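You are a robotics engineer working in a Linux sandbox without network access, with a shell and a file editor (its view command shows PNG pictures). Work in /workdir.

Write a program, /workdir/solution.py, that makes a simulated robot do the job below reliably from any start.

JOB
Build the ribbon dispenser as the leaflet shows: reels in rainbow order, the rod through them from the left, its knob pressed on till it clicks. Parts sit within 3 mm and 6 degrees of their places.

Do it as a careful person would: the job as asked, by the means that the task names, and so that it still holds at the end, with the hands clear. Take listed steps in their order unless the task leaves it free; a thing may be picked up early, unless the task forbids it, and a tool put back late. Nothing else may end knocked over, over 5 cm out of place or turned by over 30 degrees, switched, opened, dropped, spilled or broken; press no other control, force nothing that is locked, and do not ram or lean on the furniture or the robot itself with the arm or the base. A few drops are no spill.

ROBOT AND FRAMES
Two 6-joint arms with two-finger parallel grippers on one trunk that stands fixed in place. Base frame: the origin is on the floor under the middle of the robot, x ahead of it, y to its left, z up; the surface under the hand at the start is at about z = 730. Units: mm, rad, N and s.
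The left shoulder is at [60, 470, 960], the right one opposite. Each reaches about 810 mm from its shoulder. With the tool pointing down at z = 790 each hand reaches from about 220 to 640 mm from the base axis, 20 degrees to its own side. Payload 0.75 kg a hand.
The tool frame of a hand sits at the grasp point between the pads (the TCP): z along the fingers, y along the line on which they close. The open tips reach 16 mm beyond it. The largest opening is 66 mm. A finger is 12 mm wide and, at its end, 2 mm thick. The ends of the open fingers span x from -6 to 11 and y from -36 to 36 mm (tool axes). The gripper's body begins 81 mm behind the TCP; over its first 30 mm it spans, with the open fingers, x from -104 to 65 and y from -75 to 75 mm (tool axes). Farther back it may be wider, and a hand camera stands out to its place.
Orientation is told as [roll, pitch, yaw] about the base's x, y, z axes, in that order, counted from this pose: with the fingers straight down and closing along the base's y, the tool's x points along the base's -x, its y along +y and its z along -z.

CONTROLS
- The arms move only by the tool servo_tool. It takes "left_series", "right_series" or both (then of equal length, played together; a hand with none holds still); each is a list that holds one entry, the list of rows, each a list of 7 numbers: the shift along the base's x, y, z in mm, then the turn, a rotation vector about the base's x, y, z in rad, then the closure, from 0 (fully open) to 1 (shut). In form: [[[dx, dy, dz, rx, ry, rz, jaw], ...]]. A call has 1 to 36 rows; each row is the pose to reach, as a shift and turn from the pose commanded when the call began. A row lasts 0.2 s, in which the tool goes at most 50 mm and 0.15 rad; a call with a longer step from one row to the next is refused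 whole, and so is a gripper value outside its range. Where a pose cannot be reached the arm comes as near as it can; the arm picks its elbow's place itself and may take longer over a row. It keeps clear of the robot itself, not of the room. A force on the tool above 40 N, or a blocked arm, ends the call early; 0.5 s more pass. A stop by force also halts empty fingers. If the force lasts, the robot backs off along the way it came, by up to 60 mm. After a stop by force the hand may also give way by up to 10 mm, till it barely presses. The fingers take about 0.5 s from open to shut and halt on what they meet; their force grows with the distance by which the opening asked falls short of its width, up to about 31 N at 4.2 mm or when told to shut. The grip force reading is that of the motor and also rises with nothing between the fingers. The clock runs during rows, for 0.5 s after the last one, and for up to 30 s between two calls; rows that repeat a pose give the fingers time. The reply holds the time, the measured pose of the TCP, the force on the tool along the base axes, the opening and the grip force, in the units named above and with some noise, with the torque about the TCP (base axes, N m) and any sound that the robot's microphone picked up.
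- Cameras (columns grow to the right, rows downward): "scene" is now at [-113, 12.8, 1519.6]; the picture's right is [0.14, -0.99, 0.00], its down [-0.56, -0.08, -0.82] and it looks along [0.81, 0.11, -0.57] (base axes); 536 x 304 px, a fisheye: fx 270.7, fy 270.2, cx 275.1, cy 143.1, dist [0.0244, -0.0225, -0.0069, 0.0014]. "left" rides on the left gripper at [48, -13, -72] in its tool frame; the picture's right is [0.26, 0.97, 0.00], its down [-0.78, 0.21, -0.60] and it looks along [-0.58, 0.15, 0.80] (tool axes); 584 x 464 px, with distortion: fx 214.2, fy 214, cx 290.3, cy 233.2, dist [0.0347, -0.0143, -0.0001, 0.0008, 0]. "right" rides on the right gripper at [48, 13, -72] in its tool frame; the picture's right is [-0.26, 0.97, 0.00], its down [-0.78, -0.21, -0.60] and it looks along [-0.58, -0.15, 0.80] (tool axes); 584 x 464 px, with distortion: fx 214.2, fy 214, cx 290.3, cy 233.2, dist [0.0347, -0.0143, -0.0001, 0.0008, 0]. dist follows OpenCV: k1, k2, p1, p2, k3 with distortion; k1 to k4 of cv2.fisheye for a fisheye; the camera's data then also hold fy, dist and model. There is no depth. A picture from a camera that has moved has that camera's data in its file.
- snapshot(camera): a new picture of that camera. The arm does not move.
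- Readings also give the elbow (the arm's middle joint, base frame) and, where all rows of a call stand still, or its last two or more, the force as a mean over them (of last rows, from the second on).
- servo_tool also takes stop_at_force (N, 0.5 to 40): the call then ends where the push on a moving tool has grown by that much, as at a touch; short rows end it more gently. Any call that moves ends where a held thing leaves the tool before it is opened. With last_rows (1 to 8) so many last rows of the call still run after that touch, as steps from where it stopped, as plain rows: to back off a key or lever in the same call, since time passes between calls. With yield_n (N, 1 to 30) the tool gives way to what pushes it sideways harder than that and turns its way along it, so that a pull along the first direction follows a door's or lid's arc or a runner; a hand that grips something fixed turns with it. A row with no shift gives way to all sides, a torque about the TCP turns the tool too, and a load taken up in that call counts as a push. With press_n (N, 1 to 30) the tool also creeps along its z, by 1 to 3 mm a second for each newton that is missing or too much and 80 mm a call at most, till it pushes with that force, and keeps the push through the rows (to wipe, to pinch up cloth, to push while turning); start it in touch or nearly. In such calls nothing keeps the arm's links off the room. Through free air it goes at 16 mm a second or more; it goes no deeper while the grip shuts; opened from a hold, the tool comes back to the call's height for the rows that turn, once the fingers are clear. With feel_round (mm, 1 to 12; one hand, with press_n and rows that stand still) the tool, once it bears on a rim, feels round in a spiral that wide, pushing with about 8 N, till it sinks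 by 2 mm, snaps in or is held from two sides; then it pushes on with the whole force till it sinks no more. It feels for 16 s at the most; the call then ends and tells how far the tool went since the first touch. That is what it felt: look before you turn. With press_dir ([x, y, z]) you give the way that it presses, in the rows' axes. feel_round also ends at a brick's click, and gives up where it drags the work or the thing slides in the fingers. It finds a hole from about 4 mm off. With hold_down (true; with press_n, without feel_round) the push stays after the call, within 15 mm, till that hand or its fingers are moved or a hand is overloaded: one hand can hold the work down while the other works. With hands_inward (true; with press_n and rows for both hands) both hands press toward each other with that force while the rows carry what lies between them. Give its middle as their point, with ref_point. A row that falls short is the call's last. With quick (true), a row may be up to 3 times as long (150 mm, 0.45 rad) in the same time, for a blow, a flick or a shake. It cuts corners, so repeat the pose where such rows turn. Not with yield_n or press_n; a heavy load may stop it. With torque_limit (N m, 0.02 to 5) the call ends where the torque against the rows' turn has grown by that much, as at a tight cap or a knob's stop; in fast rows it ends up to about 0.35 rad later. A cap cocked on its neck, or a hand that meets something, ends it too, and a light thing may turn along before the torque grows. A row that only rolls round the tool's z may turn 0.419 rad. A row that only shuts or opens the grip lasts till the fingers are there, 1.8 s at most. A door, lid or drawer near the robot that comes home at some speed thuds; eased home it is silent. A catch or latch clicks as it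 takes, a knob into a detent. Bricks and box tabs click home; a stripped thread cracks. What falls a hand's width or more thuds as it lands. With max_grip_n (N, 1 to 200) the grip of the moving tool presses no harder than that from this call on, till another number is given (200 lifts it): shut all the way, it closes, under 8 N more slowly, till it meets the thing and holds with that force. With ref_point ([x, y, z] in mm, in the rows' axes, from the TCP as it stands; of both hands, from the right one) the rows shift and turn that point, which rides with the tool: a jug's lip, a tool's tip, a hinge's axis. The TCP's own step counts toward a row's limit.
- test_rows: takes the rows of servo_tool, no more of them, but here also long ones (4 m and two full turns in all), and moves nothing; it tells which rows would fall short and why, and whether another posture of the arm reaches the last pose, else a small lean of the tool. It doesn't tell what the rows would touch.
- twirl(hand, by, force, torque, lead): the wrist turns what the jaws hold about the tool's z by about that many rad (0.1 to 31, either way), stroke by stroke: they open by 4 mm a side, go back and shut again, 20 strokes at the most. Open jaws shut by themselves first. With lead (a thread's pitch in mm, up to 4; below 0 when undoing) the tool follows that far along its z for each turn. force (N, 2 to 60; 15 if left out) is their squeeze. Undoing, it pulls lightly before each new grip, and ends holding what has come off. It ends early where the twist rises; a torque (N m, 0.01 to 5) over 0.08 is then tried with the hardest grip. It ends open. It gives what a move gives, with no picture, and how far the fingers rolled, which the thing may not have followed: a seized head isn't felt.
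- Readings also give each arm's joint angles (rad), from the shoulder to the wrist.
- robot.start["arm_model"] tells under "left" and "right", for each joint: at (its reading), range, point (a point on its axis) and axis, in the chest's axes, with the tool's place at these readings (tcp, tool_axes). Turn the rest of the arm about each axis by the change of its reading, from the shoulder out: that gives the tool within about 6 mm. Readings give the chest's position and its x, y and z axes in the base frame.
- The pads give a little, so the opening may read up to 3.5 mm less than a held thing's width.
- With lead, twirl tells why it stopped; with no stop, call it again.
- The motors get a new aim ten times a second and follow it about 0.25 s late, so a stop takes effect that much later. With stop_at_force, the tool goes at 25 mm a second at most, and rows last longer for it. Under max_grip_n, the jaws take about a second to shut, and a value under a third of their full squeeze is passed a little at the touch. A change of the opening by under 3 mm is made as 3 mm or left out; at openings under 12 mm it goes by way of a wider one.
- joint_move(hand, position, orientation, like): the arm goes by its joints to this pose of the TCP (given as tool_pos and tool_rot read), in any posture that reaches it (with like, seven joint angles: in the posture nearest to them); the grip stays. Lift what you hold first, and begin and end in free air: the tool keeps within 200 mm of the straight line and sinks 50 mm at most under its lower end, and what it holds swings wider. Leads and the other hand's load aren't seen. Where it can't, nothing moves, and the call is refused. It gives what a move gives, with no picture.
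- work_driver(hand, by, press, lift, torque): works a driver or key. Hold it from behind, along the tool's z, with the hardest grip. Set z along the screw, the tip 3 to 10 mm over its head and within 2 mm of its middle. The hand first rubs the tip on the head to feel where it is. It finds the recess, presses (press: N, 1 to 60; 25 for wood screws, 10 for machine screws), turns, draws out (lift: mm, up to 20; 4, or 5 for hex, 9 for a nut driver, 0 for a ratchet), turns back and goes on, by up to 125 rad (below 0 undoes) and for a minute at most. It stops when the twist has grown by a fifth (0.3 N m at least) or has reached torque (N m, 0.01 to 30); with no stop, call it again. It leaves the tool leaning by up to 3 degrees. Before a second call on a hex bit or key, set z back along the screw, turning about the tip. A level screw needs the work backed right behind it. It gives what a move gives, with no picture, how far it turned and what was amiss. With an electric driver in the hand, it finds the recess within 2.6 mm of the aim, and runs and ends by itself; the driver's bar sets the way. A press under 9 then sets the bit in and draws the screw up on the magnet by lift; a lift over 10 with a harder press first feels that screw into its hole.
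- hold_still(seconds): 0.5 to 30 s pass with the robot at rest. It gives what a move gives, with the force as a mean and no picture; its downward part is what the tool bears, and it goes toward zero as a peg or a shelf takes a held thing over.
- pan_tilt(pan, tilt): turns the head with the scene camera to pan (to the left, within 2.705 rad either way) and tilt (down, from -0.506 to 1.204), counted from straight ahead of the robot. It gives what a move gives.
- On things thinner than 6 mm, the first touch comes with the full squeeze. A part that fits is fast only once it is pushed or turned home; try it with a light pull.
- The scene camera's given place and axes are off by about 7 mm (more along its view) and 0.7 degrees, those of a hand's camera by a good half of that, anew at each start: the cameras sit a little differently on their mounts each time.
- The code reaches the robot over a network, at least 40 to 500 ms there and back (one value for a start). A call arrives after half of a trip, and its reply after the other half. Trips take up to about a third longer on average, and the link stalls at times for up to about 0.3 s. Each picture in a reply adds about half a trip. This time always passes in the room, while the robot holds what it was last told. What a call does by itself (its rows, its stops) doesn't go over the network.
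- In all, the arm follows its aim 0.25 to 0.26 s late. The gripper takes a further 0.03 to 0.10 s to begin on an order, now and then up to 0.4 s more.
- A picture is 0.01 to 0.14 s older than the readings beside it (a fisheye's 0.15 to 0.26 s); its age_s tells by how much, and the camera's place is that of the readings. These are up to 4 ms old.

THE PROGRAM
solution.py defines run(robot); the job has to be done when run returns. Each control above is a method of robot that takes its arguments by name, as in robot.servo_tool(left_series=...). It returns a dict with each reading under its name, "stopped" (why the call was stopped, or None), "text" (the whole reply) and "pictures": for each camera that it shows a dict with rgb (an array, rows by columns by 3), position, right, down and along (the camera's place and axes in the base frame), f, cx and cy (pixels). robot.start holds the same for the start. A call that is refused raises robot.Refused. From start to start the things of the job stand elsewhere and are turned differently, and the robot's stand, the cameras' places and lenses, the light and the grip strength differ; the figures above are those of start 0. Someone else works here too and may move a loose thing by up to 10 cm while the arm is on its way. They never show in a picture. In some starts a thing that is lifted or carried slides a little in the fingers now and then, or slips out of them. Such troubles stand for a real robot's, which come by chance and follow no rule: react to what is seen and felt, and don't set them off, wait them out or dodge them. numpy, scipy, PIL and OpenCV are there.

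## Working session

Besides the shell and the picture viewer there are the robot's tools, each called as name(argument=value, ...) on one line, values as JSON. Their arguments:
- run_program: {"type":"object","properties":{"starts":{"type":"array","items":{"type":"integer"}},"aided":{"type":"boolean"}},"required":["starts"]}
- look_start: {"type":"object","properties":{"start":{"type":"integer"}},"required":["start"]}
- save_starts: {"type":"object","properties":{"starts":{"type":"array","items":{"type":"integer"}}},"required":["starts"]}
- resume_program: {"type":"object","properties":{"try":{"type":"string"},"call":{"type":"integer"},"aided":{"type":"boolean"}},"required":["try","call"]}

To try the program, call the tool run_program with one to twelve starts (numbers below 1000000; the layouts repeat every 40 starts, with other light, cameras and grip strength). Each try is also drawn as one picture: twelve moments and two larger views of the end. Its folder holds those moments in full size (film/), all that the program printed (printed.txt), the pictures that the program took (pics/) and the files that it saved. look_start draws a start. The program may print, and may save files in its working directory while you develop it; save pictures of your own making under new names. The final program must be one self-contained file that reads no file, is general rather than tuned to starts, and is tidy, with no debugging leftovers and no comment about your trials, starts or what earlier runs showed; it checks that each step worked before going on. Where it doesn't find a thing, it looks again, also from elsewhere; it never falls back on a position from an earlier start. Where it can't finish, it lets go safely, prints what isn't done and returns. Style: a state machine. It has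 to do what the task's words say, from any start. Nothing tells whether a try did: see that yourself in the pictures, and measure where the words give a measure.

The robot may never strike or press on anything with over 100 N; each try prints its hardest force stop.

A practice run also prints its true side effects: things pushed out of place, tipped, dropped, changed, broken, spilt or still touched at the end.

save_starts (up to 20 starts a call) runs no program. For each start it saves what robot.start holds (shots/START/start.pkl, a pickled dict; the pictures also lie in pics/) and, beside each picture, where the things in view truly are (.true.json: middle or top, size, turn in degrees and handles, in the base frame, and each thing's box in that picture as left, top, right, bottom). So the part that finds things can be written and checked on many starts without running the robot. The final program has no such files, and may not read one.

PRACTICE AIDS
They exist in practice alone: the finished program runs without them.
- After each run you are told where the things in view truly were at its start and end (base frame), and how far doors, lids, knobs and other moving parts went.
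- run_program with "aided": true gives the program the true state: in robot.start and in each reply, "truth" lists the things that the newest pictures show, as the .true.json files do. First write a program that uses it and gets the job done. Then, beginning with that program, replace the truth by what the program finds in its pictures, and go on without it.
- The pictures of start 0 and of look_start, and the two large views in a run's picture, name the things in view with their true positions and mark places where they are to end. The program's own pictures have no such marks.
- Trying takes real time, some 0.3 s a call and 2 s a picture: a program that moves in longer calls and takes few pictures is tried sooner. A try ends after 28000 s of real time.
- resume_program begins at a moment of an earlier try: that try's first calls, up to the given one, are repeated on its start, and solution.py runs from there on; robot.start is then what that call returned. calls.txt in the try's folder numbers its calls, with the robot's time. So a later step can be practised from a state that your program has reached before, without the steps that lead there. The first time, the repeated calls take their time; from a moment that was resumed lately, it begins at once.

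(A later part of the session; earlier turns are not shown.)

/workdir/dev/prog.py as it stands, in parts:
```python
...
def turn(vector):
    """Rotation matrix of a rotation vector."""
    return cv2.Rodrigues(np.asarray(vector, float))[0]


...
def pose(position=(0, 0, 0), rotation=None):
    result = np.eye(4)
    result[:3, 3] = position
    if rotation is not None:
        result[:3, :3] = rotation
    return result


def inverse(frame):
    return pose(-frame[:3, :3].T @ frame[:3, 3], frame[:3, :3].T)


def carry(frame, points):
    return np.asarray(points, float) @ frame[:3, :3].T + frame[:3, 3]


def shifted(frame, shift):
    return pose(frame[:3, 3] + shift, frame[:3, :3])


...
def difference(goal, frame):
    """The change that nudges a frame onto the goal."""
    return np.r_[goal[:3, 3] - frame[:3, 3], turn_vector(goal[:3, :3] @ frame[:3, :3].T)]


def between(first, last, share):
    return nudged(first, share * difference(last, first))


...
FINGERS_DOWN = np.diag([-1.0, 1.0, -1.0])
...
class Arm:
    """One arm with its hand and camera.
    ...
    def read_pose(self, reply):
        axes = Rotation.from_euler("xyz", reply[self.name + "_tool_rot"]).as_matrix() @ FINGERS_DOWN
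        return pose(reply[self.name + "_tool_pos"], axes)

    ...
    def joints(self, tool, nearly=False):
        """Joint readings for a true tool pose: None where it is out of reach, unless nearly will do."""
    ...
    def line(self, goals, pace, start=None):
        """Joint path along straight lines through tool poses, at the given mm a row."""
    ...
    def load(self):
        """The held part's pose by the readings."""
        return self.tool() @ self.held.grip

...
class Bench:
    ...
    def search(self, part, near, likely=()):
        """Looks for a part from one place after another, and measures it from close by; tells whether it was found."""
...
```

View /workdir/v/out.png

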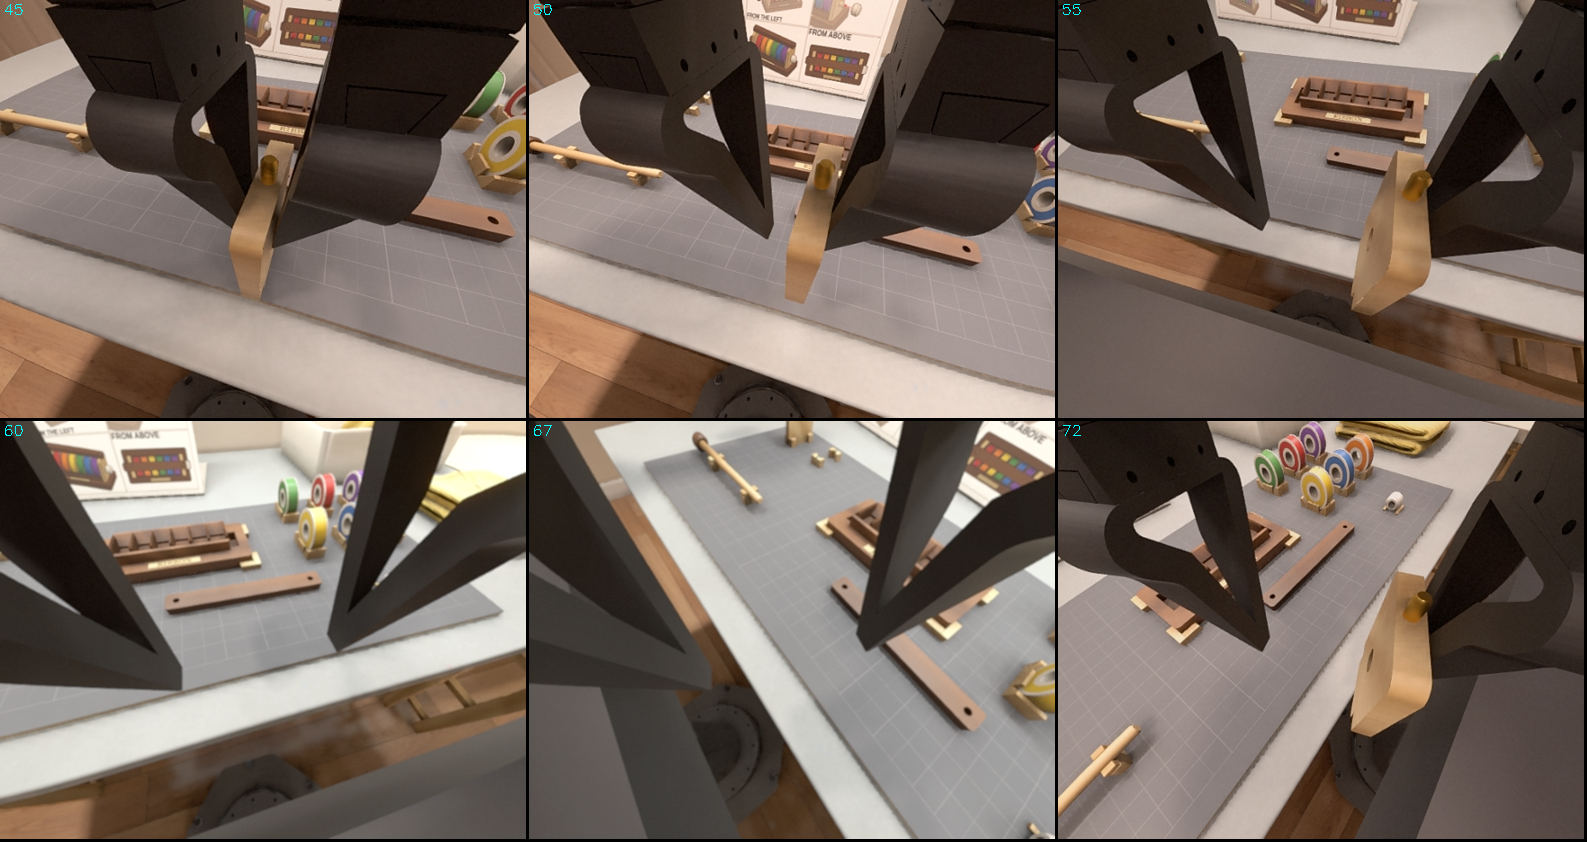

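```bash
cd /workdir/dev; export OMP_NUM_THREADS=1 OPENBLAS_NUM_THREADS=1; grep -n "FACE_GRASPS =" ../src_0*/f_parts.py; cat > t45.py <<'E'
import sys,glob,pickle,os,numpy as np
os.chdir('/tmp'); sys.path.insert(0,'/workdir/dev')
import prog as P, harness as H
np.set_printoptions(precision=1,suppress=True)
for d in sorted(glob.glob('/workdir/runs/0[23]*')):
    for f in sorted(glob.glob(d+'/ck/*_release.pkl')):
        try: job,st,n=H.U(open(f,'rb')).load()
        except Exception as e: print(d,e); break
        p=job.part
        if p.name!='cheek': continue
        t=P.inverse(p.grip); tip=P.carry(t,(2.8,0,16))
        if abs(t[1,1])<.9: continue
        print(d[-11:],n,job.arm.name[0],tip,'lean %.0f'%np.degrees(np.arctan2(t[0,2],-t[2,2])),'w',job.arm.width)
E
python3 t45.py | awk '{printf "%s%s", $0, (NR%2?"   |   ":"\n")}'
```

```text
../src_029/f_parts.py:32:FACE_GRASPS = [Grasp((0, 0, 46), Y, lean, 14, 10, 0) for lean in LEANS]
../src_034/f_parts.py:32:FACE_GRASPS = [Grasp((0, 0, 46), Y, lean, 14, 10, 0) for lean in LEANS]
/028_start2 46 l [ 9.  -0.4 34.2] lean 40 w 9.0   |   /028_start2 69 r [ 2.9 -0.7 31.3] lean 10 w 9.0
/028_start2 88 l [ 6.6 -0.4 33.6] lean 30 w 9.0   |   /028_start2 112 r [ 3.9 -0.5 32.1] lean 20 w 9.0
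/028_start3 47 l [ 1.1  0.  30.6] lean 10 w 9.2   |   /028_start3 69 r [ 1.  -0.3 32.6] lean 1 w 9.1
/028_start3 92 l [ 4.9  0.4 31.8] lean 20 w 9.1   |   /028_start9 43 l [ 6.8  0.1 33.3] lean 30 w 9.1
/028_start9 67 r [ 6.5 -0.3 37.2] lean 30 w 9.1   |   /028_start9 90 l [ 6.9  0.1 34. ] lean 26 w 9.1
/029_start1 46 l [ 3.8 -0.2 34.9] lean 25 w 9.2   |   /029_start1 68 r [ 5.6 -0.3 33.9] lean 20 w 9.2
/029_start1 92 l [ 5.2  0.1 32.5] lean 16 w 9.2   |   029_start10 43 l [ 7.4 -0.  34.6] lean 30 w 9.2
029_start10 66 r [ 6.6 -0.3 33.8] lean 30 w 9.1   |   029_start10 88 l [ 9.2  0.1 34.4] lean 40 w 9.1
029_start11 45 l [ 1.2 -0.3 34.8] lean 5 w 9.1   |   029_start11 70 r [ 2.9 -0.5 32.3] lean 11 w 9.1
029_start11 105 l [ 9.1 -0.1 33.9] lean -7 w 8.8   |   029_start13 45 l [ 4.   0.1 32.1] lean 20 w 9.3
029_start13 68 r [-0.3 -0.4 31.7] lean -0 w 9.3   |   029_start13 86 l [ 1.2 -0.  31.6] lean 10 w 9.3
029_start13 109 r [ 2.9  0.  32.8] lean 10 w 9.0   |   029_start15 47 l [ 4.1 -0.  32.3] lean 20 w 9.1
029_start15 70 l [ 0.8  0.1 32. ] lean 0 w 8.3   |   029_start18 52 l [ 4.2 -3.1 29.5] lean 19 w 9.2
029_start18 75 r [ 9.6 -0.4 33.3] lean 32 w 9.2   |   029_start18 138 l [-1.3 -3.2 30.7] lean 29 w 9.2
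029_start23 44 l [-0.7  0.2 34.7] lean 2 w 8.8   |   029_start23 69 r [-0.1 -0.2 32. ] lean 0 w 9.2
029_start23 90 l [-0.9  0.5 31.4] lean 0 w 9.2   |   029_start27 46 l [ 4.6  0.1 33.8] lean 20 w 9.1
029_start27 68 r [ 3.4 -0.6 32.5] lean 11 w 9.1   |   029_start27 89 l [ 2.9  0.1 32.2] lean 10 w 9.1
029_start27 113 r [ 2.2 -0.3 31.7] lean 10 w 9.2   |   029_start39 48 l [11.2 -0.3 36.5] lean 49 w 9.0
029_start39 70 r [ 5.7 -0.2 33.6] lean 20 w 9.0   |   029_start39 90 l [10.5 -0.3 34.3] lean 39 w 9.0
029_start39 113 r [ 7.1  0.1 33.5] lean 31 w 9.0   |   /029_start4 46 l [ 2.8  0.2 31.1] lean 10 w 9.0
/029_start4 69 r [ 0.5 -0.3 33.7] lean -0 w 8.1   |   /029_start4 91 l [ 4.8  0.7 31.8] lean 21 w 9.0
/029_start5 49 l [ 9.8 -0.1 37.2] lean 50 w 9.3   |   /029_start5 69 l [ 2.7  0.1 33.2] lean 11 w 9.1
/029_start6 46 l [ 9.1 -0.  34.3] lean 38 w 9.1   |   /029_start6 68 r [ 5.6 -0.2 33.2] lean 20 w 9.1
/029_start6 88 l [ 6.4 -0.1 32.7] lean 29 w 9.1   |   /029_start6 111 r [ 9.9  0.2 35.6] lean 40 w 9.4
034_start10 43 l [ 7.3  0.1 33.5] lean 27 w 9.1   |   034_start10 65 r [ 6.  -0.1 33.8] lean 30 w 9.2
034_start10 91 l [10.2  0.3 34.3] lean 40 w 9.1   |   034_start12 45 l [ 2.4  0.  31.9] lean 10 w 9.2
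034_start12 69 r [ 4.3 -0.4 32.8] lean 20 w 9.2   |   034_start12 90 l [ 2.5  0.1 31.7] lean 10 w 9.2
034_start13 46 l [ 3.7  0.1 32.3] lean 19 w 9.3   |   034_start13 70 r [ 0.  -0.1 32.4] lean -0 w 9.3
034_start13 91 l [ 1.6  0.1 30.6] lean 9 w 9.3   |   034_start13 115 r [ 1.4 -0.  32.2] lean 10 w 9.3
034_start18 46 l [ 5.3 -0.6 32.5] lean 20 w 9.2   |   034_start18 84 r [ 5.6  2.6 47.9] lean 29 w 9.3
034_start18 106 l [ 4.3 -0.5 32. ] lean 20 w 9.2   |   034_start20 51 l [14.  -0.1 54.1] lean 18 w 9.0
034_start20 77 r [ 4.9 -0.4 33.6] lean 20 w 9.3   |   034_start20 97 l [ 7.5 -0.1 35. ] lean 30 w 9.3
034_start20 120 r [12.2  0.2 38.5] lean 51 w 9.0   |   034_start23 44 l [-0.8  0.3 30.6] lean -0 w 9.2
034_start23 67 r [-0.1 -0.3 31.8] lean 0 w 9.2   |   034_start23 90 l [-0.8  0.6 32. ] lean -0 w 9.2
034_start25 66 r [ 0.7 -0.3 33. ] lean 0 w 8.4   |   034_start25 89 l [ 4.3 -0.1 31.1] lean 20 w 9.1
034_start27 45 l [ 4.9  0.  32.5] lean 20 w 9.1   |   034_start27 67 r [ 4.3 -0.6 34. ] lean 7 w 8.8
034_start27 86 l [ 1.6  0.1 31.7] lean 10 w 9.2   |   034_start27 108 r [ 3.2 -0.2 32.9] lean 10 w 9.1
034_start30 45 l [ 9.1 -0.  34.6] lean 39 w 9.0   |   034_start30 69 r [ 5.4 -0.4 34.5] lean 20 w 9.0
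034_start30 91 l [ 7.5 -0.1 33.1] lean 29 w 9.0   |   034_start30 116 r [ 9.3  0.  36.1] lean 41 w 9.3
034_start34 48 l [ 7.5 -0.1 33.8] lean 32 w 9.0   |   034_start34 68 l [ 0.5 -0.1 32.3] lean -0 w 8.7
/034_start8 51 l [11.  -0.1 35.5] lean 49 w 9.0   |   /034_start8 71 l [ 2.9 -0.2 31.4] lean 10 w 9.0
035_start13 61 l [ 3.7  0.1 34.4] lean 18 w 9.0   |   035_start13 230 l [ 4.   0.1 35. ] lean 15 w 9.0
035_start14 46 l [ 0.6  0.  31.5] lean 0 w 9.0   |   035_start16 49 l [ 7.4  0.1 33.6] lean 39 w 9.1
035_start16 72 r [ 1.6 -0.3 31. ] lean 10 w 9.2   |   035_start16 92 l [ 4.7  0.  33. ] lean 20 w 9.1
035_start16 114 r [ 5.8 -0.1 33.5] lean 20 w 9.1   |   035_start17 47 l [ 2.1  0.  31.4] lean 10 w 9.2
035_start17 71 r [ 2.  -0.4 32.9] lean 10 w 9.2   |   035_start17 92 l [ 4.4  0.2 32. ] lean 20 w 9.2
035_start18 45 l [ 5.4 -0.6 32.6] lean 20 w 9.2   |   035_start18 68 r [ 5.4 -0.3 34. ] lean 20 w 9.2
035_start18 91 l [ 3.7 -0.3 31.5] lean 20 w 9.2   |   035_start19 46 l [ 4.3 -0.2 32.5] lean 20 w 9.2
035_start19 68 r [ 5.7 -0.6 34.4] lean 20 w 9.2   |   035_start19 91 l [ 4.6 -0.1 32.4] lean 20 w 9.2
035_start20 50 l [10.9 -0.2 63.8] lean 16 w 9.3   |   035_start20 88 r [ 5.6 -0.3 33.1] lean 20 w 9.0
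035_start20 109 l [ 7.6 -0.3 35.1] lean 30 w 9.3   |   035_start20 135 r [ 9.4  0.1 35.1] lean 41 w 9.3
035_start21 44 l [ 5.2 -0.2 33.2] lean 20 w 9.1   |   035_start21 68 r [ 6.9 -0.3 33.7] lean 30 w 9.1
035_start21 89 l [ 7.5 -0.1 33.2] lean 31 w 9.1   |   035_start22 46 l [ 8.  -0.2 33.6] lean 30 w 9.1
035_start22 68 r [ 1.8 -0.2 32.3] lean 10 w 9.2   |   035_start22 91 l [ 2.7 -0.2 32.8] lean 10 w 9.1
035_start25 45 l [ 1.6 -0.  31.2] lean 10 w 9.2   |   035_start25 67 r [ 2.2 -0.1 32.3] lean 10 w 9.1
035_start25 90 l [ 4.4  0.  31.3] lean 21 w 9.1   |   035_start34 47 l [ 8.6 -0.1 34.5] lean 31 w 9.0
035_start34 67 l [ 0.6  0.  32.1] lean 0 w 9.0   |   035_start38 47 l [11.5  0.  38.6] lean 40 w 9.1
035_start38 73 r [ 4.  -0.4 31.5] lean 10 w 9.1   |   035_start38 93 l [ 7.3 -0.  33.4] lean 30 w 9.1
035_start38 117 r [ 8.4 -0.1 33.7] lean 39 w 9.1   |   
```

```bash
cd /workdir/dev; export OMP_NUM_THREADS=1 OPENBLAS_NUM_THREADS=1; cat > t46.py <<'E'
import sys,glob,pickle,os,numpy as np,re
os.chdir('/tmp'); sys.path.insert(0,'/workdir/dev')
import prog as P
from scipy.spatial.transform import Rotation
np.set_printoptions(precision=0,suppress=True)
rows=[];seen=set()
for d in sorted(glob.glob('/workdir/runs/0[23]*')):
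    try: L=pickle.load(open(d+'/log.pkl','rb'))
    except Exception: continue
    for n,name,k,r in L:
        if name!='servo_tool': continue
        for h in('left','right'):
            if h+'_series' not in k: continue
            T=P.pose(r[h+'_tool_pos'],Rotation.from_euler('xyz',r[h+'_tool_rot']).as_matrix()@P.FINGERS_DOWN)
            pts=P.carry(T,P.BODY_SKIN); w=P.carry(T,(0,0,-200)); i=pts[:,0].argmin()
            bad='out of reach' in r['text']
            why=[l for l in r['text'].split('\n') if 'reach' in l] if bad else ''
            rows.append((pts[i,0],d[-11:],n,h[0],bad,pts[i],w,np.array(r[h+'_elbow']),T[:3,3],why))
pickle.dump(rows,open('/workdir/dev/body.pkl','wb'))
for r in rows:
    if r[4]:
        key=(r[1],tuple(np.round(r[8]/15)))
        if key not in seen: seen.add(key); print('BAD',*r[1:4],'hand',r[5],'wrist',r[6],'elbow',r[7],'tcp',r[8],r[9][0][-70:])
for r in sorted(rows,key=lambda r:r[0])[:400]:
    key=(r[3],tuple(np.round(r[5]/40)))
    if not r[4] and key not in seen and r[0]<190: seen.add(key); print('ok',*r[1:4],'hand',r[5],'wrist',r[6],'elbow',r[7],'tcp',r[8])
E
python3 t46.py | cut -c1-190 | head -70
```

```text
BAD 035_start13 52 l hand [ 105. -153. 1003.] wrist [ 171. -106.  972.] elbow [ 116.  180. 1041.] tcp [ 236. -108.  783.] w 4: the arm would meet the robot's body; short by 5.0 mm and 0.0 ra
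BAD 035_start14 73 l hand [ 105. -140.  950.] wrist [ 184.  -56. 1054.] elbow [ 118.  225. 1133.] tcp [165. -78. 856.] 22: the arm would meet the robot's body; short by 15.0 mm and 0.0 rad)
BAD 035_start14 98 r hand [149. -87. 853.] wrist [240. -59. 976.] elbow [ 148. -267. 1171.] tcp [ 230. -179.  816.] 9: the arm would meet the robot's body; short by 5.0 mm and 0.017 rad)
BAD 035_start14 101 r hand [ 138. -100.  872.] wrist [237. -71. 987.] elbow [ 145. -278. 1183.] tcp [ 225. -179.  819.] 8: the arm would meet the robot's body; short by 3.0 mm and 0.052 rad)
BAD 035_start14 141 r hand [ 137. -248.  920.] wrist [ 235. -347.  990.] elbow [ 122. -426. 1256.] tcp [ 224. -231.  827.] 1: the arm would meet the robot's body; short by 4.0 mm and 0.035 r
BAD 035_start14 144 r hand [ 132. -247.  921.] wrist [ 234. -340.  992.] elbow [ 121. -424. 1256.] tcp [ 217. -226.  828.]  5: the arm would meet the robot's body; short by 7.0 mm and 0.07 r
BAD 035_start34 202 l hand [128. 322. 890.] wrist [ 212.  263. 1007.] elbow [ 111.  400. 1253.] tcp [201. 257. 807.] 4: the arm would meet the robot's body; short by 4.0 mm and 0.017 rad)
BAD 035_start34 728 l hand [128. 289. 890.] wrist [ 213.  232. 1006.] elbow [ 117.  382. 1247.] tcp [202. 226. 807.] : the arm would meet the robot's body; short by 10.0 mm and 0.035 rad)
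ok 035_start13 114 l hand [  99. -155. 1025.] wrist [ 165. -108.  996.] elbow [ 113.  182. 1049.] tcp [ 234. -110.  808.]
ok 035_start13 111 l hand [  99. -156. 1010.] wrist [ 166. -108.  981.] elbow [ 113.  180. 1043.] tcp [ 233. -106.  793.]
ok 035_start13 196 l hand [ 100. -155. 1023.] wrist [ 167. -108.  994.] elbow [ 113.  182. 1049.] tcp [ 235. -108.  806.]
ok 035_start13 70 l hand [ 100. -155. 1002.] wrist [ 166. -107.  973.] elbow [ 114.  180. 1040.] tcp [ 235. -108.  785.]
ok 035_start14 77 l hand [ 103. -141.  948.] wrist [ 179.  -58. 1054.] elbow [ 116.  224. 1134.] tcp [164. -78. 855.]
ok 035_start13 43 l hand [ 110. -112. 1020.] wrist [178. -65. 992.] elbow [ 118.  207. 1104.] tcp [249. -64. 805.]
ok 035_start13 44 l hand [ 118. -111. 1030.] wrist [184. -64. 999.] elbow [ 121.  209. 1108.] tcp [248. -64. 810.]
ok 035_start34 551 l hand [127. 326. 892.] wrist [ 211.  267. 1008.] elbow [ 109.  404. 1255.] tcp [200. 262. 808.]
ok 035_start34 729 l hand [128. 290. 890.] wrist [ 213.  232. 1006.] elbow [ 116.  382. 1247.] tcp [201. 226. 807.]
ok 035_start38 101 r hand [129.  40. 983.] wrist [203.  -4. 976.] elbow [ 131. -240. 1148.] tcp [336.  13. 828.]
ok 035_start14 145 r hand [ 132. -247.  921.] wrist [ 234. -340.  992.] elbow [ 121. -424. 1256.] tcp [ 217. -226.  828.]
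ok 029_start13 48 l hand [ 137.  -67. 1040.] wrist [ 205.  -20. 1013.] elbow [ 129.  237. 1146.] tcp [278. -19. 826.]
ok 035_start14 102 r hand [ 138. -101.  873.] wrist [237. -72. 988.] elbow [ 145. -279. 1184.] tcp [ 224. -180.  820.]
ok 034_start13 333 r hand [ 138. -215.  911.] wrist [ 227. -212. 1006.] elbow [ 126. -368. 1241.] tcp [ 249. -237.  809.]
ok 035_start14 124 r hand [139. -98. 870.] wrist [237. -68. 986.] elbow [ 145. -277. 1181.] tcp [ 225. -177.  819.]
ok 029_start39 51 l hand [139.  28. 933.] wrist [210. -21. 943.] elbow [ 138.  216. 1112.] tcp [370. -18. 822.]
ok 034_start13 340 r hand [ 146. -212.  868.] wrist [ 243. -216.  955.] elbow [ 158. -335. 1217.] tcp [ 247. -224.  755.]
ok 034_start13 344 r hand [ 147. -212.  903.] wrist [ 245. -216.  990.] elbow [ 141. -358. 1233.] tcp [ 249. -225.  790.]
ok 035_start14 99 r hand [149. -86. 852.] wrist [240. -58. 975.] elbow [ 149. -267. 1171.] tcp [ 230. -178.  815.]
ok 035_start17 9 r hand [ 152. -113. 1027.] wrist [ 222. -158. 1002.] elbow [ 130. -335. 1225.] tcp [ 300. -155.  818.]
ok 029_start13 45 l hand [153. -65. 994.] wrist [221. -18. 967.] elbow [ 141.  225. 1124.] tcp [294. -18. 781.]
ok 029_start13 41 l hand [ 153.  -63. 1021.] wrist [221. -17. 993.] elbow [ 138.  233. 1137.] tcp [294. -18. 807.]
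ok 035_start14 70 l hand [154.  64. 944.] wrist [ 260.   21. 1048.] elbow [ 149.  270. 1174.] tcp [235.  32. 850.]
ok 035_start13 24 l hand [ 155.   38. 1030.] wrist [ 223.   84. 1003.] elbow [ 135.  293. 1198.] tcp [299.  80. 818.]
ok /028_start3 23 l hand [ 155.   88. 1032.] wrist [ 222.  135. 1003.] elbow [ 131.  323. 1218.] tcp [295. 127. 817.]
ok 035_start17 321 r hand [156. -33. 864.] wrist [252. -36. 953.] elbow [ 158. -247. 1145.] tcp [261. -39. 754.]
ok 035_start16 52 l hand [157. -83. 976.] wrist [228. -34. 972.] elbow [ 144.  218. 1112.] tcp [362. -36. 823.]
ok 035_start17 317 r hand [158. -30. 913.] wrist [ 253.  -34. 1002.] elbow [ 151. -264. 1166.] tcp [262. -37. 802.]
ok 035_start14 66 r hand [158. -65. 940.] wrist [ 258.  -10. 1045.] elbow [ 149. -262. 1166.] tcp [246. -48. 849.]
ok 035_start17 23 l hand [ 158.  187. 1031.] wrist [ 224.  138. 1005.] elbow [ 132.  326. 1220.] tcp [297. 130. 819.]
ok 035_start38 50 l hand [158.  -2. 993.] wrist [230. -50. 987.] elbow [ 144.  213. 1103.] tcp [352. -56. 829.]
ok 034_start13 336 r hand [ 159. -133.  933.] wrist [ 245. -195. 1046.] elbow [ 120. -380. 1246.] tcp [ 219. -209.  848.]
ok 035_start38 103 r hand [162.  37. 945.] wrist [236.  -6. 938.] elbow [ 152. -227. 1122.] tcp [367.  12. 788.]
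ok /029_start4 9 r hand [ 162. -193. 1025.] wrist [ 228. -144.  998.] elbow [ 135. -324. 1218.] tcp [ 298. -139.  810.]
ok 035_start14 61 r hand [ 166. -153.  955.] wrist [ 255. -106. 1038.] elbow [ 141. -320. 1214.] tcp [ 255. -114.  838.]
ok /028_start3 305 r hand [ 167. -230.  901.] wrist [ 260. -201.  989.] elbow [ 150. -348. 1226.] tcp [ 265. -200.  789.]
ok /028_start3 301 r hand [ 168. -229.  866.] wrist [ 260. -200.  954.] elbow [ 166. -327. 1209.] tcp [ 265. -200.  754.]
ok /029_start4 363 r hand [ 169. -179.  920.] wrist [ 259. -213. 1008.] elbow [ 140. -367. 1236.] tcp [ 270. -202.  809.]
ok 035_start21 52 r hand [ 170.   20. 1025.] wrist [ 239.   68. 1003.] elbow [ 148. -206. 1086.] tcp [332.  61. 826.]
ok 035_start20 55 l hand [ 170.    5. 1038.] wrist [ 232.  -47. 1008.] elbow [ 144.  219. 1114.] tcp [291. -59. 817.]
ok /029_start6 49 l hand [171. -59. 989.] wrist [242. -11. 981.] elbow [ 150.  232. 1130.] tcp [366. -16. 824.]
ok /029_start4 365 r hand [ 172. -178.  870.] wrist [ 264. -210.  957.] elbow [ 167. -334. 1212.] tcp [ 272. -201.  757.]
ok 034_start30 99 r hand [173. -61. 985.] wrist [244. -13. 978.] elbow [ 151. -244. 1145.] tcp [372. -16. 824.]
ok 029_start39 93 l hand [173.  27. 977.] wrist [246. -20. 973.] elbow [ 153.  225. 1118.] tcp [380. -14. 825.]
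ok /029_start6 96 r hand [175. -60. 988.] wrist [246. -10. 981.] elbow [ 152. -243. 1144.] tcp [374. -14. 828.]
ok 035_start14 54 l hand [175. -44. 950.] wrist [ 267.  -10. 1048.] elbow [ 155.  249. 1149.] tcp [222. -33. 855.]
ok 029_start39 44 l hand [178.  27. 905.] wrist [249. -22. 914.] elbow [ 160.  209. 1084.] tcp [408. -17. 793.]
ok 035_start17 55 r hand [ 180.   73. 1066.] wrist [ 243.   26. 1029.] elbow [ 146. -236. 1137.] tcp [289.  26. 835.]
ok 029_start13 94 r hand [ 180.   44. 1066.] wrist [ 243.   -5. 1032.] elbow [ 144. -256. 1162.] tcp [290. -12. 837.]
ok 035_start18 9 r hand [ 181. -102. 1026.] wrist [ 248. -150.  999.] elbow [ 144. -327. 1217.] tcp [ 325. -146.  814.]
ok 034_start23 59 r hand [182.  76. 933.] wrist [ 247.    2. 1018.] elbow [ 148. -248. 1151.] tcp [249.   3. 818.]
ok 029_start23 52 r hand [182.  77. 949.] wrist [ 246.    3. 1035.] elbow [ 146. -252. 1157.] tcp [250.   3. 835.]
ok 034_start23 55 r hand [182.  77. 899.] wrist [247.   2. 984.] elbow [ 152. -238. 1137.] tcp [250.   4. 784.]
ok 029_start23 42 l hand [182.  75. 903.] wrist [245.  -1. 988.] elbow [ 151.  240. 1140.] tcp [255.   8. 788.]
ok 035_start14 22 l hand [ 182.  127. 1037.] wrist [ 246.  174. 1002.] elbow [ 140.  342. 1226.] tcp [310. 160. 813.]
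ok 035_start14 63 r hand [182.  -0. 939.] wrist [ 276.  -36. 1057.] elbow [ 154. -281. 1181.] tcp [274. -34. 857.]
ok 029_start23 45 l hand [182.  75. 900.] wrist [246.  -2. 985.] elbow [ 151.  238. 1138.] tcp [256.   8. 785.]
ok 035_start17 273 r hand [ 183. -339.  855.] wrist [ 269. -445.  929.] elbow [ 214. -451. 1224.] tcp [ 261. -350.  753.]
ok 035_start19 49 l hand [ 184.  -56. 1040.] wrist [ 254.  -12. 1015.] elbow [ 152.  240. 1140.] tcp [330. -15. 830.]
ok 035_start17 270 r hand [ 184. -361.  897.] wrist [ 267. -467.  974.] elbow [ 153. -469. 1251.] tcp [ 263. -375.  797.]
ok 029_start15 287 l hand [185.  23. 908.] wrist [ 268.  -13. 1003.] elbow [ 161.  236. 1130.] tcp [278. -37. 804.]
ok 035_start14 8 r hand [ 185. -197. 1046.] wrist [ 250. -148. 1017.] elbow [ 139. -336. 1223.] tcp [ 324. -150.  831.]
```

```bash
cd /workdir; cat > solution.py <<'E'
import sys; sys.path.insert(0,'/workdir/dev')
import pickle
from prog import *
def run(robot):
    rng=np.random.default_rng(1); out=[]
    for name in('left','right'):
        arm=Arm(robot,name); here=arm.read_pose(robot.start)
        n=0
        while n<220:
            y=arm.side*rng.uniform(-150,480); z=rng.uniform(750,900)
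            axes=turn(rng.uniform(-2.2,2.2)*Z)@turn(rng.uniform(-0.9,0.9)*Y)@turn(rng.uniform(-0.3,0.3)*X)@FINGERS_DOWN
            xs=np.arange(400,100,-9.)[:33]
            T=[pose((x,y,z),axes) for x in xs]
            if arm.joints(T[0]) is None or arm.joints(T[15]) is None: continue
            n+=1
            rows=[[*difference(t,here).tolist(),0.0] for t in [between(here,T[0],.5)]+T]
            try: r=robot.test_rows(**{name+'_series':[rows]})
            except robot.Refused as e: print(e); continue
            if n<5: print({k:v for k,v in r.items() if k!='pictures'})
            out.append((name,T,r['text']))
    pickle.dump(out,open('probe.pkl','wb'))
E
```

```text
(no output)
```

run_program(starts=[13])

```text
start 13: the program ran to its end; ended at 76 s after 440 calls; force stops 0; side effects: none; picture: runs/036_start13/film.png
truly, at the start (base frame, mm): end cheek middle [475.0, 160.0, 777.0], turned -90.0 degrees; end cheek middle [475.0, 80.0, 777.0], turned -90.0 degrees; red satin reel middle [475.0, -390.0, 763.0], turned 10.0 degrees; orange satin reel middle [375.0, -450.0, 763.0], turned 11.0 degrees; yellow satin reel middle [375.0, -330.0, 763.0], turned 17.0 degrees; green satin reel middle [475.0, -330.0, 763.0], turned 12.0 degrees; blue satin reel middle [375.0, -390.0, 763.0], turned 13.0 degrees; purple satin reel middle [475.0, -450.0, 763.0], turned 8.0 degrees; reel rod middle [304.0, 117.0, 753.0], turned 0.0 degrees; tie rail middle [268.0, -204.0, 741.0], turned -141.0 degrees; rod knob middle [271.0, -390.0, 747.0], turned 180.0 degrees; ribbon project board middle [370.0, -130.0, 741.0], turned -90.0 degrees; dispenser base middle [400.0, -150.0, 752.0], turned -90.0 degrees; folded yellow t-shirt middle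 [405.0, -655.0, 761.0], turned -89.0 degrees; folded yellow t-shirt middle [415.0, -651.0, 740.0], turned -91.0 degrees; dispenser leaflet middle [715.0, -55.0, 863.0], turned -86.0 degrees
truly, at the end (base frame, mm): end cheek middle [475.0, 160.0, 777.0], turned -90.0 degrees; end cheek middle [475.0, 80.0, 777.0], turned -90.0 degrees; red satin reel middle [475.0, -390.0, 763.0], turned 10.0 degrees; orange satin reel middle [375.0, -450.0, 763.0], turned 11.0 degrees; yellow satin reel middle [375.0, -330.0, 763.0], turned 17.0 degrees; green satin reel middle [475.0, -330.0, 763.0], turned 12.0 degrees; blue satin reel middle [375.0, -390.0, 763.0], turned 13.0 degrees; purple satin reel middle [475.0, -450.0, 763.0], turned 8.0 degrees; reel rod middle [304.0, 117.0, 753.0], turned 0.0 degrees; tie rail middle [268.0, -204.0, 741.0], turned -141.0 degrees; rod knob middle [271.0, -390.0, 747.0], turned 180.0 degrees; ribbon project board middle [370.0, -130.0, 741.0], turned -90.0 degrees; dispenser base middle [400.0, -150.0, 752.0], turned -90.0 degrees; folded yellow t-shirt middle [405.0, -655.0, 761.0], turned -89.0 degrees; folded yellow t-shirt middle [415.0, -651.0, 740.0], turned -91.0 degrees; dispenser leaflet middle [715.0, -55.0, 863.0], turned -86.0 degrees
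; short by 7.0 mm and 0.0 rad; no clear posture reaches the last pose from here)", 'left hand would fall short': "row 24, 25, 26, 27, 28, 29, 30, 31, 32, 33, 34 (row 24: the arm would meet the robot's body; short by 7.0 mm and 0.0 rad; no clear posture reaches the last pose from here)"}
{'stopped': None, 'text': "left hand would fall short: row 25, 26, 27, 28, 29, 30, 31, 32, 33, 34 (row 25: the arm would meet the robot's body; short by 12.0 mm and 0.0 rad; no clear posture reaches the last pose from here)", 'left hand would fall short': "row 25, 26, 27, 28, 29, 30, 31, 32, 33, 34 (row 25: the arm would meet the robot's body; short by 12.0 mm and 0.0 rad; no clear posture reaches the last pose from here)"}
{'stopped': None, 'text': "right hand would fall short: row 22, 23, 24, 25, 26, 27, 28, 29, 30, 31, 32, 33, 34 (row 22: the arm would meet the robot's body; short by 8.0 mm and 0.0 rad; no clear posture reaches the last pose from here)", 'right hand would fall short': "row 22, 23, 24, 25, 26, 27, 28, 29, 30, 31, 32, 33, 34 (row 22: the arm would meet the robot's body; short by 8.0 mm and 0.0 rad; no clear posture reaches the last pose from here)"}
{'stopped': None, 'text': "right hand would fall short: row 22, 23, 24, 25, 26, 27, 28, 29, 30, 31, 32, 33, 34 (row 22: the arm would meet the robot's body; short by 9.0 mm and 0.0 rad; no clear posture reaches the last pose from here)", 'right hand would fall short': "row 22, 23, 24, 25, 26, 27, 28, 29, 30, 31, 32, 33, 34 (row 22: the arm would meet the robot's body; short by 9.0 mm and 0.0 rad; no clear posture reaches the last pose from here)"}
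{'stopped': None, 'text': "right hand would fall short: row 23, 24, 25, 26, 27, 28, 29, 30, 31, 32, 33, 34 (row 23: the arm would meet the robot's body; short by 5.0 mm and 0.0 rad; no clear posture reaches the last pose from here)", 'right hand would fall short': "row 23, 24, 25, 26, 27, 28, 29, 30, 31, 32, 33, 34 (row 23: the arm would meet the robot's body; short by 5.0 mm and 0.0 rad; no clear posture reaches the last pose from here)"}
{'stopped': None, 'text': "right hand would fall short: row 24, 25, 26, 27, 28, 29, 30, 31, 32, 33, 34 (row 24: the arm would meet the robot's body; short by 5.0 mm and 0.0 rad; no clear posture reaches the last pose from here)", 'right hand would fall short': "row 24, 25, 26, 27, 28, 29, 30, 31, 32, 33, 34 (row 24: the arm would meet the robot's body; short by 5.0 mm and 0.0 rad; no clear posture reaches the last pose from here)"}
```

```bash
cd /workdir/dev; export OMP_NUM_THREADS=1 OPENBLAS_NUM_THREADS=1; cat > t47.py <<'E'
import sys,glob,pickle,os,numpy as np,re
sys.path.insert(0,'/workdir/dev')
import prog as P
np.set_printoptions(precision=0,suppress=True)
D=pickle.load(open('/workdir/runs/036_start13/probe.pkl','rb')); B=[]
for name,T,text in D:
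    m=re.search(r"\(row (\d+): (.*?); short by ([\d.]+) mm and ([\d.]+)",text)
    if not m: print('none',text[:60]); continue
    k=int(m[1])
    if 'body' not in m[2] or k<3: print(name,m[0]); continue
    t=P.shifted(T[k-2],[min(float(m[3]),9),0,0]); B.append((name,t))
pickle.dump(B,open('bound.pkl','wb')); print(len(B))
import matplotlib; matplotlib.use('Agg'); import matplotlib.pyplot as plt
f,ax=plt.subplots(2,2,figsize=(14,9))
pts=[P.carry(t,P.BODY_SKIN) for _,t in B]; mp=np.array([p[p[:,0].argmin()] for p in pts]); tx=np.array([t[0,0] for _,t in B]); tz=np.array([t[0,2] for _,t in B])
w=np.array([P.carry(t,(0,0,-200)) for _,t in B])
plt.colorbar(ax[0,0].scatter(mp[:,1],mp[:,0],c=tx)); plt.colorbar(ax[0,1].scatter(mp[:,2],mp[:,0],c=abs(mp[:,1])))
plt.colorbar(ax[1,0].scatter(w[:,1],w[:,0],c=tz)); plt.colorbar(ax[1,1].scatter(tz,w[:,0],c=abs(w[:,1])))
plt.savefig('/workdir/v/out.png',dpi=80)
E
python3 t47.py | sort | uniq -c | sort -rn | head -20
```

```text
     85 none every row is in reach
      3 right (row 8: the arm would meet the other arm; short by 7.0 mm and 0.0
      2 right (row 7: the arm would meet the other arm; short by 12.0 mm and 0.0
      2 right (row 3: the arm would meet the other arm; short by 7.0 mm and 0.0
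      2 right (row 3: the arm would meet the other arm; short by 3.0 mm and 0.0
      2 right (row 2: the arm would meet the other arm; short by 134.0 mm and 0.471
      2 right (row 15: the arm would meet the other arm; short by 10.0 mm and 0.0
      2 left (row 28: joint 6 at its end (1 is at the shoulder); short by 11.0 mm and 0.017
      1 right (row 8: the arm would meet the other arm; short by 10.0 mm and 0.0
      1 right (row 7: the arm would meet the other arm; short by 6.0 mm and 0.0
      1 right (row 6: the arm would meet the other arm; short by 8.0 mm and 0.0
      1 right (row 6: the arm would meet the other arm; short by 6.0 mm and 0.0
      1 right (row 5: the arm would meet the other arm; short by 6.0 mm and 0.0
      1 right (row 4: the arm would meet the other arm; short by 9.0 mm and 0.0
      1 right (row 4: the arm would meet the other arm; short by 8.0 mm and 0.0
      1 right (row 4: the arm would meet the other arm; short by 4.0 mm and 0.0
      1 right (row 4: the arm would meet the other arm; short by 3.0 mm and 0.0
      1 right (row 3: the arm would meet the other arm; short by 9.0 mm and 0.0
      1 right (row 30: joint 6 at its end (1 is at the shoulder); short by 10.0 mm and 0.0
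      1 right (row 2: the arm would meet the other arm; short by 98.0 mm and 0.611Traceback (most recent call last):
  File "/workdir/dev/t47.py", line 13, in <module>
    import matplotlib; matplotlib.use('Agg'); import matplotlib.pyplot as plt
    ^^^^^^^^^^^^^^^^^
ModuleNotFoundError: No module named 'matplotlib'
```

View /workdir/v/out.png

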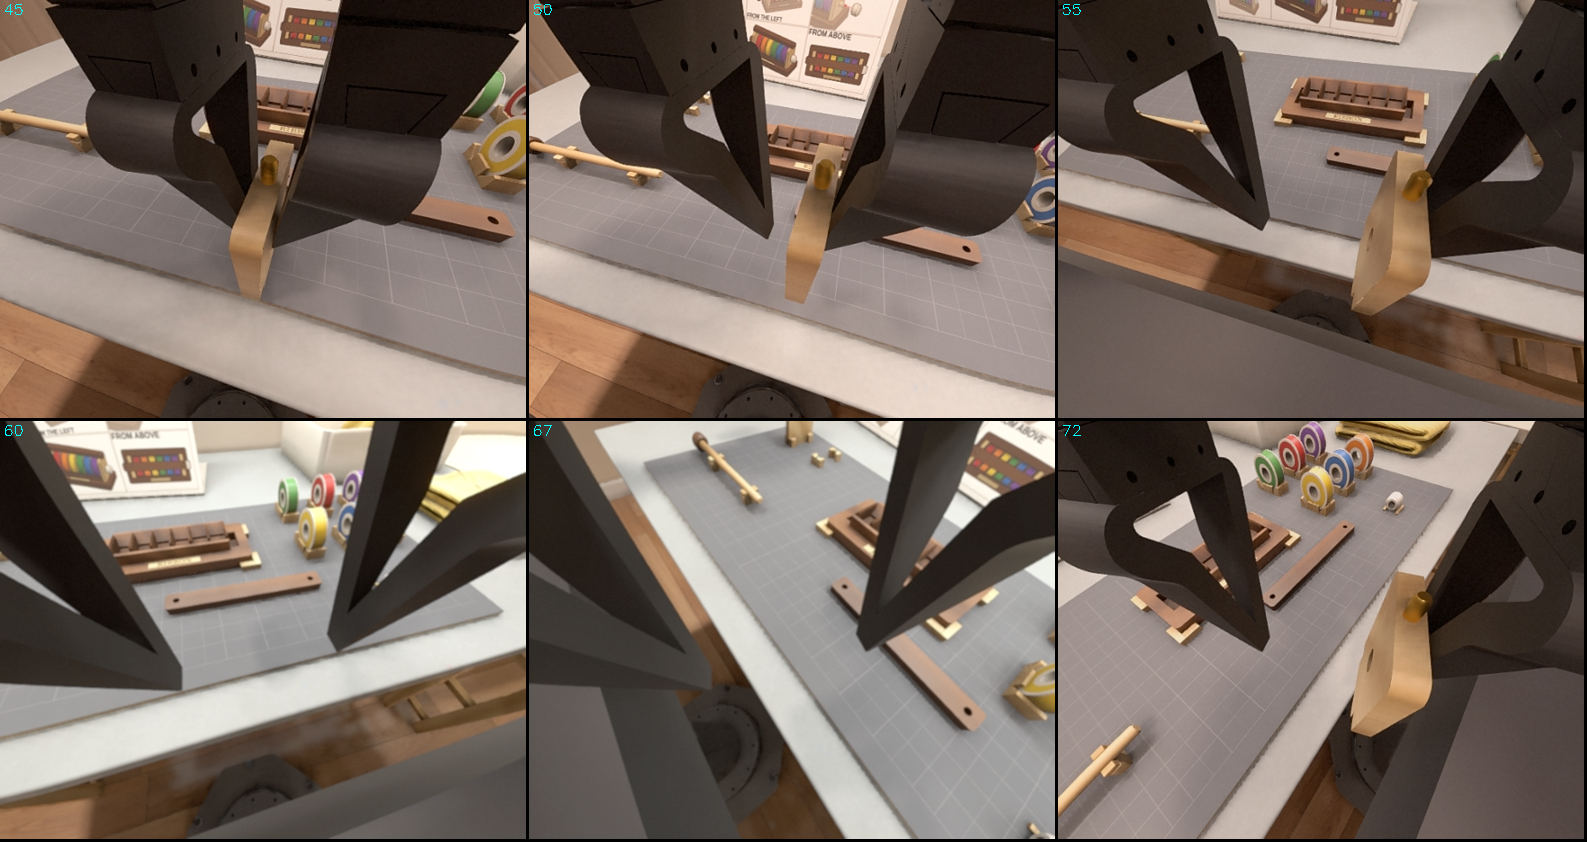

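```bash
cd /workdir/dev; export OMP_NUM_THREADS=1 OPENBLAS_NUM_THREADS=1; cat > t48.py <<'E'
import sys,pickle,numpy as np
sys.path.insert(0,'/workdir/dev')
import prog as P
from scipy.optimize import least_squares
np.set_printoptions(precision=0,suppress=True,linewidth=160)
B=pickle.load(open('bound.pkl','rb')); print(len(B))
T=np.array([t for _,t in B]); S=np.array([1 if n=='left' else -1 for n,_ in B])
pts=[P.carry(t,P.BODY_SKIN) for t in T]; mp=np.array([p[p[:,0].argmin()] for p in pts])
for lo in range(-200,500,50):
    k=(mp[:,1]*S>lo)&(mp[:,1]*S<=lo+50)
    if k.any(): print(lo,k.sum(),np.percentile(mp[k,0],[0,25,50,75,100]))
def dist(p,n):
    c=p[:3*n].reshape(n,3); r=p[3*n:4*n]; hy,rad=p[4*n:]
    out=[]
    for ci,ri in zip(c,r):
        loc=ci*np.c_[np.ones(len(S)),S,np.ones(len(S))]
        w=np.einsum('nij,nj->ni',T[:,:3,:3],loc)+T[:,:3,3]
        out.append(np.hypot(w[:,0]-rad,np.maximum(abs(w[:,1])-hy,0))-ri)
    return np.min(out,0)
rng=np.random.default_rng(0)
for n in(2,3,4,5):
    best=None
    for it in range(40):
        p=np.r_[(rng.normal(size=(n,3))*[40,30,60]+[0,0,-120]).ravel(),np.full(n,150.),300,0]
        r=least_squares(lambda p:np.r_[dist(p,n),0.01*p[-1]],p,loss='soft_l1',f_scale=3,max_nfev=60)
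        if best is None or r.cost<best.cost: best=r
    print(n,best.x[:3*n].reshape(n,3).tolist().__repr__()[:0],np.c_[best.x[:3*n].reshape(n,3),best.x[3*n:4*n]],best.x[4*n:],np.percentile(dist(best.x,n),[0,5,25,50,75,95,100]))
E
python3 t48.py
```

```text
282
-100 3 [ 40.  85. 130. 133. 136.]
-50 7 [ 73. 112. 117. 120. 139.]
0 14 [ 82. 105. 118. 136. 168.]
50 17 [ 13. 106. 129. 163. 175.]
100 18 [-46.  92. 130. 162. 170.]
150 29 [ 32. 130. 153. 160. 200.]
200 34 [-34. 118. 140. 161. 197.]
250 28 [-23. 120. 143. 161. 176.]
300 41 [ -1. 107. 140. 160. 202.]
350 26 [ 28. 109. 132. 145. 206.]
400 31 [ 70. 119. 141. 158. 199.]
450 16 [ 57.  83. 137. 157. 195.]
2  [[-14. -39. -50.  10.]
 [  5.  18. -45.  13.]] [486. 209.] [-12. -10.  -4.   0.   5.  21.  69.]
3  [[ -8.  -6. -17.   9.]
 [ -3. -37. -87.   6.]
 [ 11.  37. -69.   8.]] [537. 207.] [-8. -6. -3. -0.  4. 15. 71.]
4  [[  -2.   25.   -2.    7.]
 [  -4.  -48. -129.    7.]
 [   1.  -34.   14.    7.]
 [  16.   55.  -73.    8.]] [511. 191.] [-7. -6. -3. -0.  3. 13. 38.]
5  [[    19.     49.    -42.      8.]
 [    15.    -36.      9.      7.]
 [-44813. 100065.  89348.    -54.]
 [   -81.     31.    -96.      7.]
 [    -9.    -47.   -155.     12.]] [585. 184.] [-12.  -7.  -3.   0.   3.  14.  28.]
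```

```bash
cd /workdir/dev; export OMP_NUM_THREADS=1 OPENBLAS_NUM_THREADS=1; cat > t49.py <<'E'
import sys,pickle,numpy as np,re,cv2
sys.path.insert(0,'/workdir/dev')
import prog as P
np.set_printoptions(precision=0,suppress=True,linewidth=160)
B=pickle.load(open('bound.pkl','rb'))
D=pickle.load(open('/workdir/runs/036_start13/probe.pkl','rb'))
N=[(n,T[-1]) for n,T,t in D if 'every row' in t]
im=np.full((900,1500,3),255,np.uint8)
def col(v): v=float(np.clip(v,0,1)); return (int(255*v),60,int(255*(1-v)))
for k,(loc,key) in enumerate([((0,0,0),lambda t:(t[2,3]-750)/150),((0,0,-100),lambda t:(t[2,3]-750)/150),((0,0,0),lambda t:(t[0,2]+1)/2),((0,0,-200),lambda t:(t[0,2]+1)/2)]):
    ox,oy=(k%2)*750,(k//2)*450
    for x in range(0,401,50): cv2.line(im,(ox,oy+440-x),(ox+740,oy+440-x),(200,200,200)); cv2.putText(im,str(x),(ox,oy+440-x),0,.4,(0,0,0))
    for y in range(-100,501,100): cv2.line(im,(ox+200+y,oy+30),(ox+200+y,oy+440),(200,200,200)); cv2.putText(im,str(y),(ox+200+y,oy+30),0,.4,(0,0,0))
    for L,f in((B,-1),(N,1)):
        for n,t in L:
            p=P.carry(t,loc); s=1 if n=='left' else -1
            cv2.circle(im,(int(ox+200+s*p[1]),int(oy+440-p[0])),4,col(key(t)),f)
cv2.imwrite('/workdir/v/out.png',im)
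E
python3 t49.py
```

```text
(no output)
```

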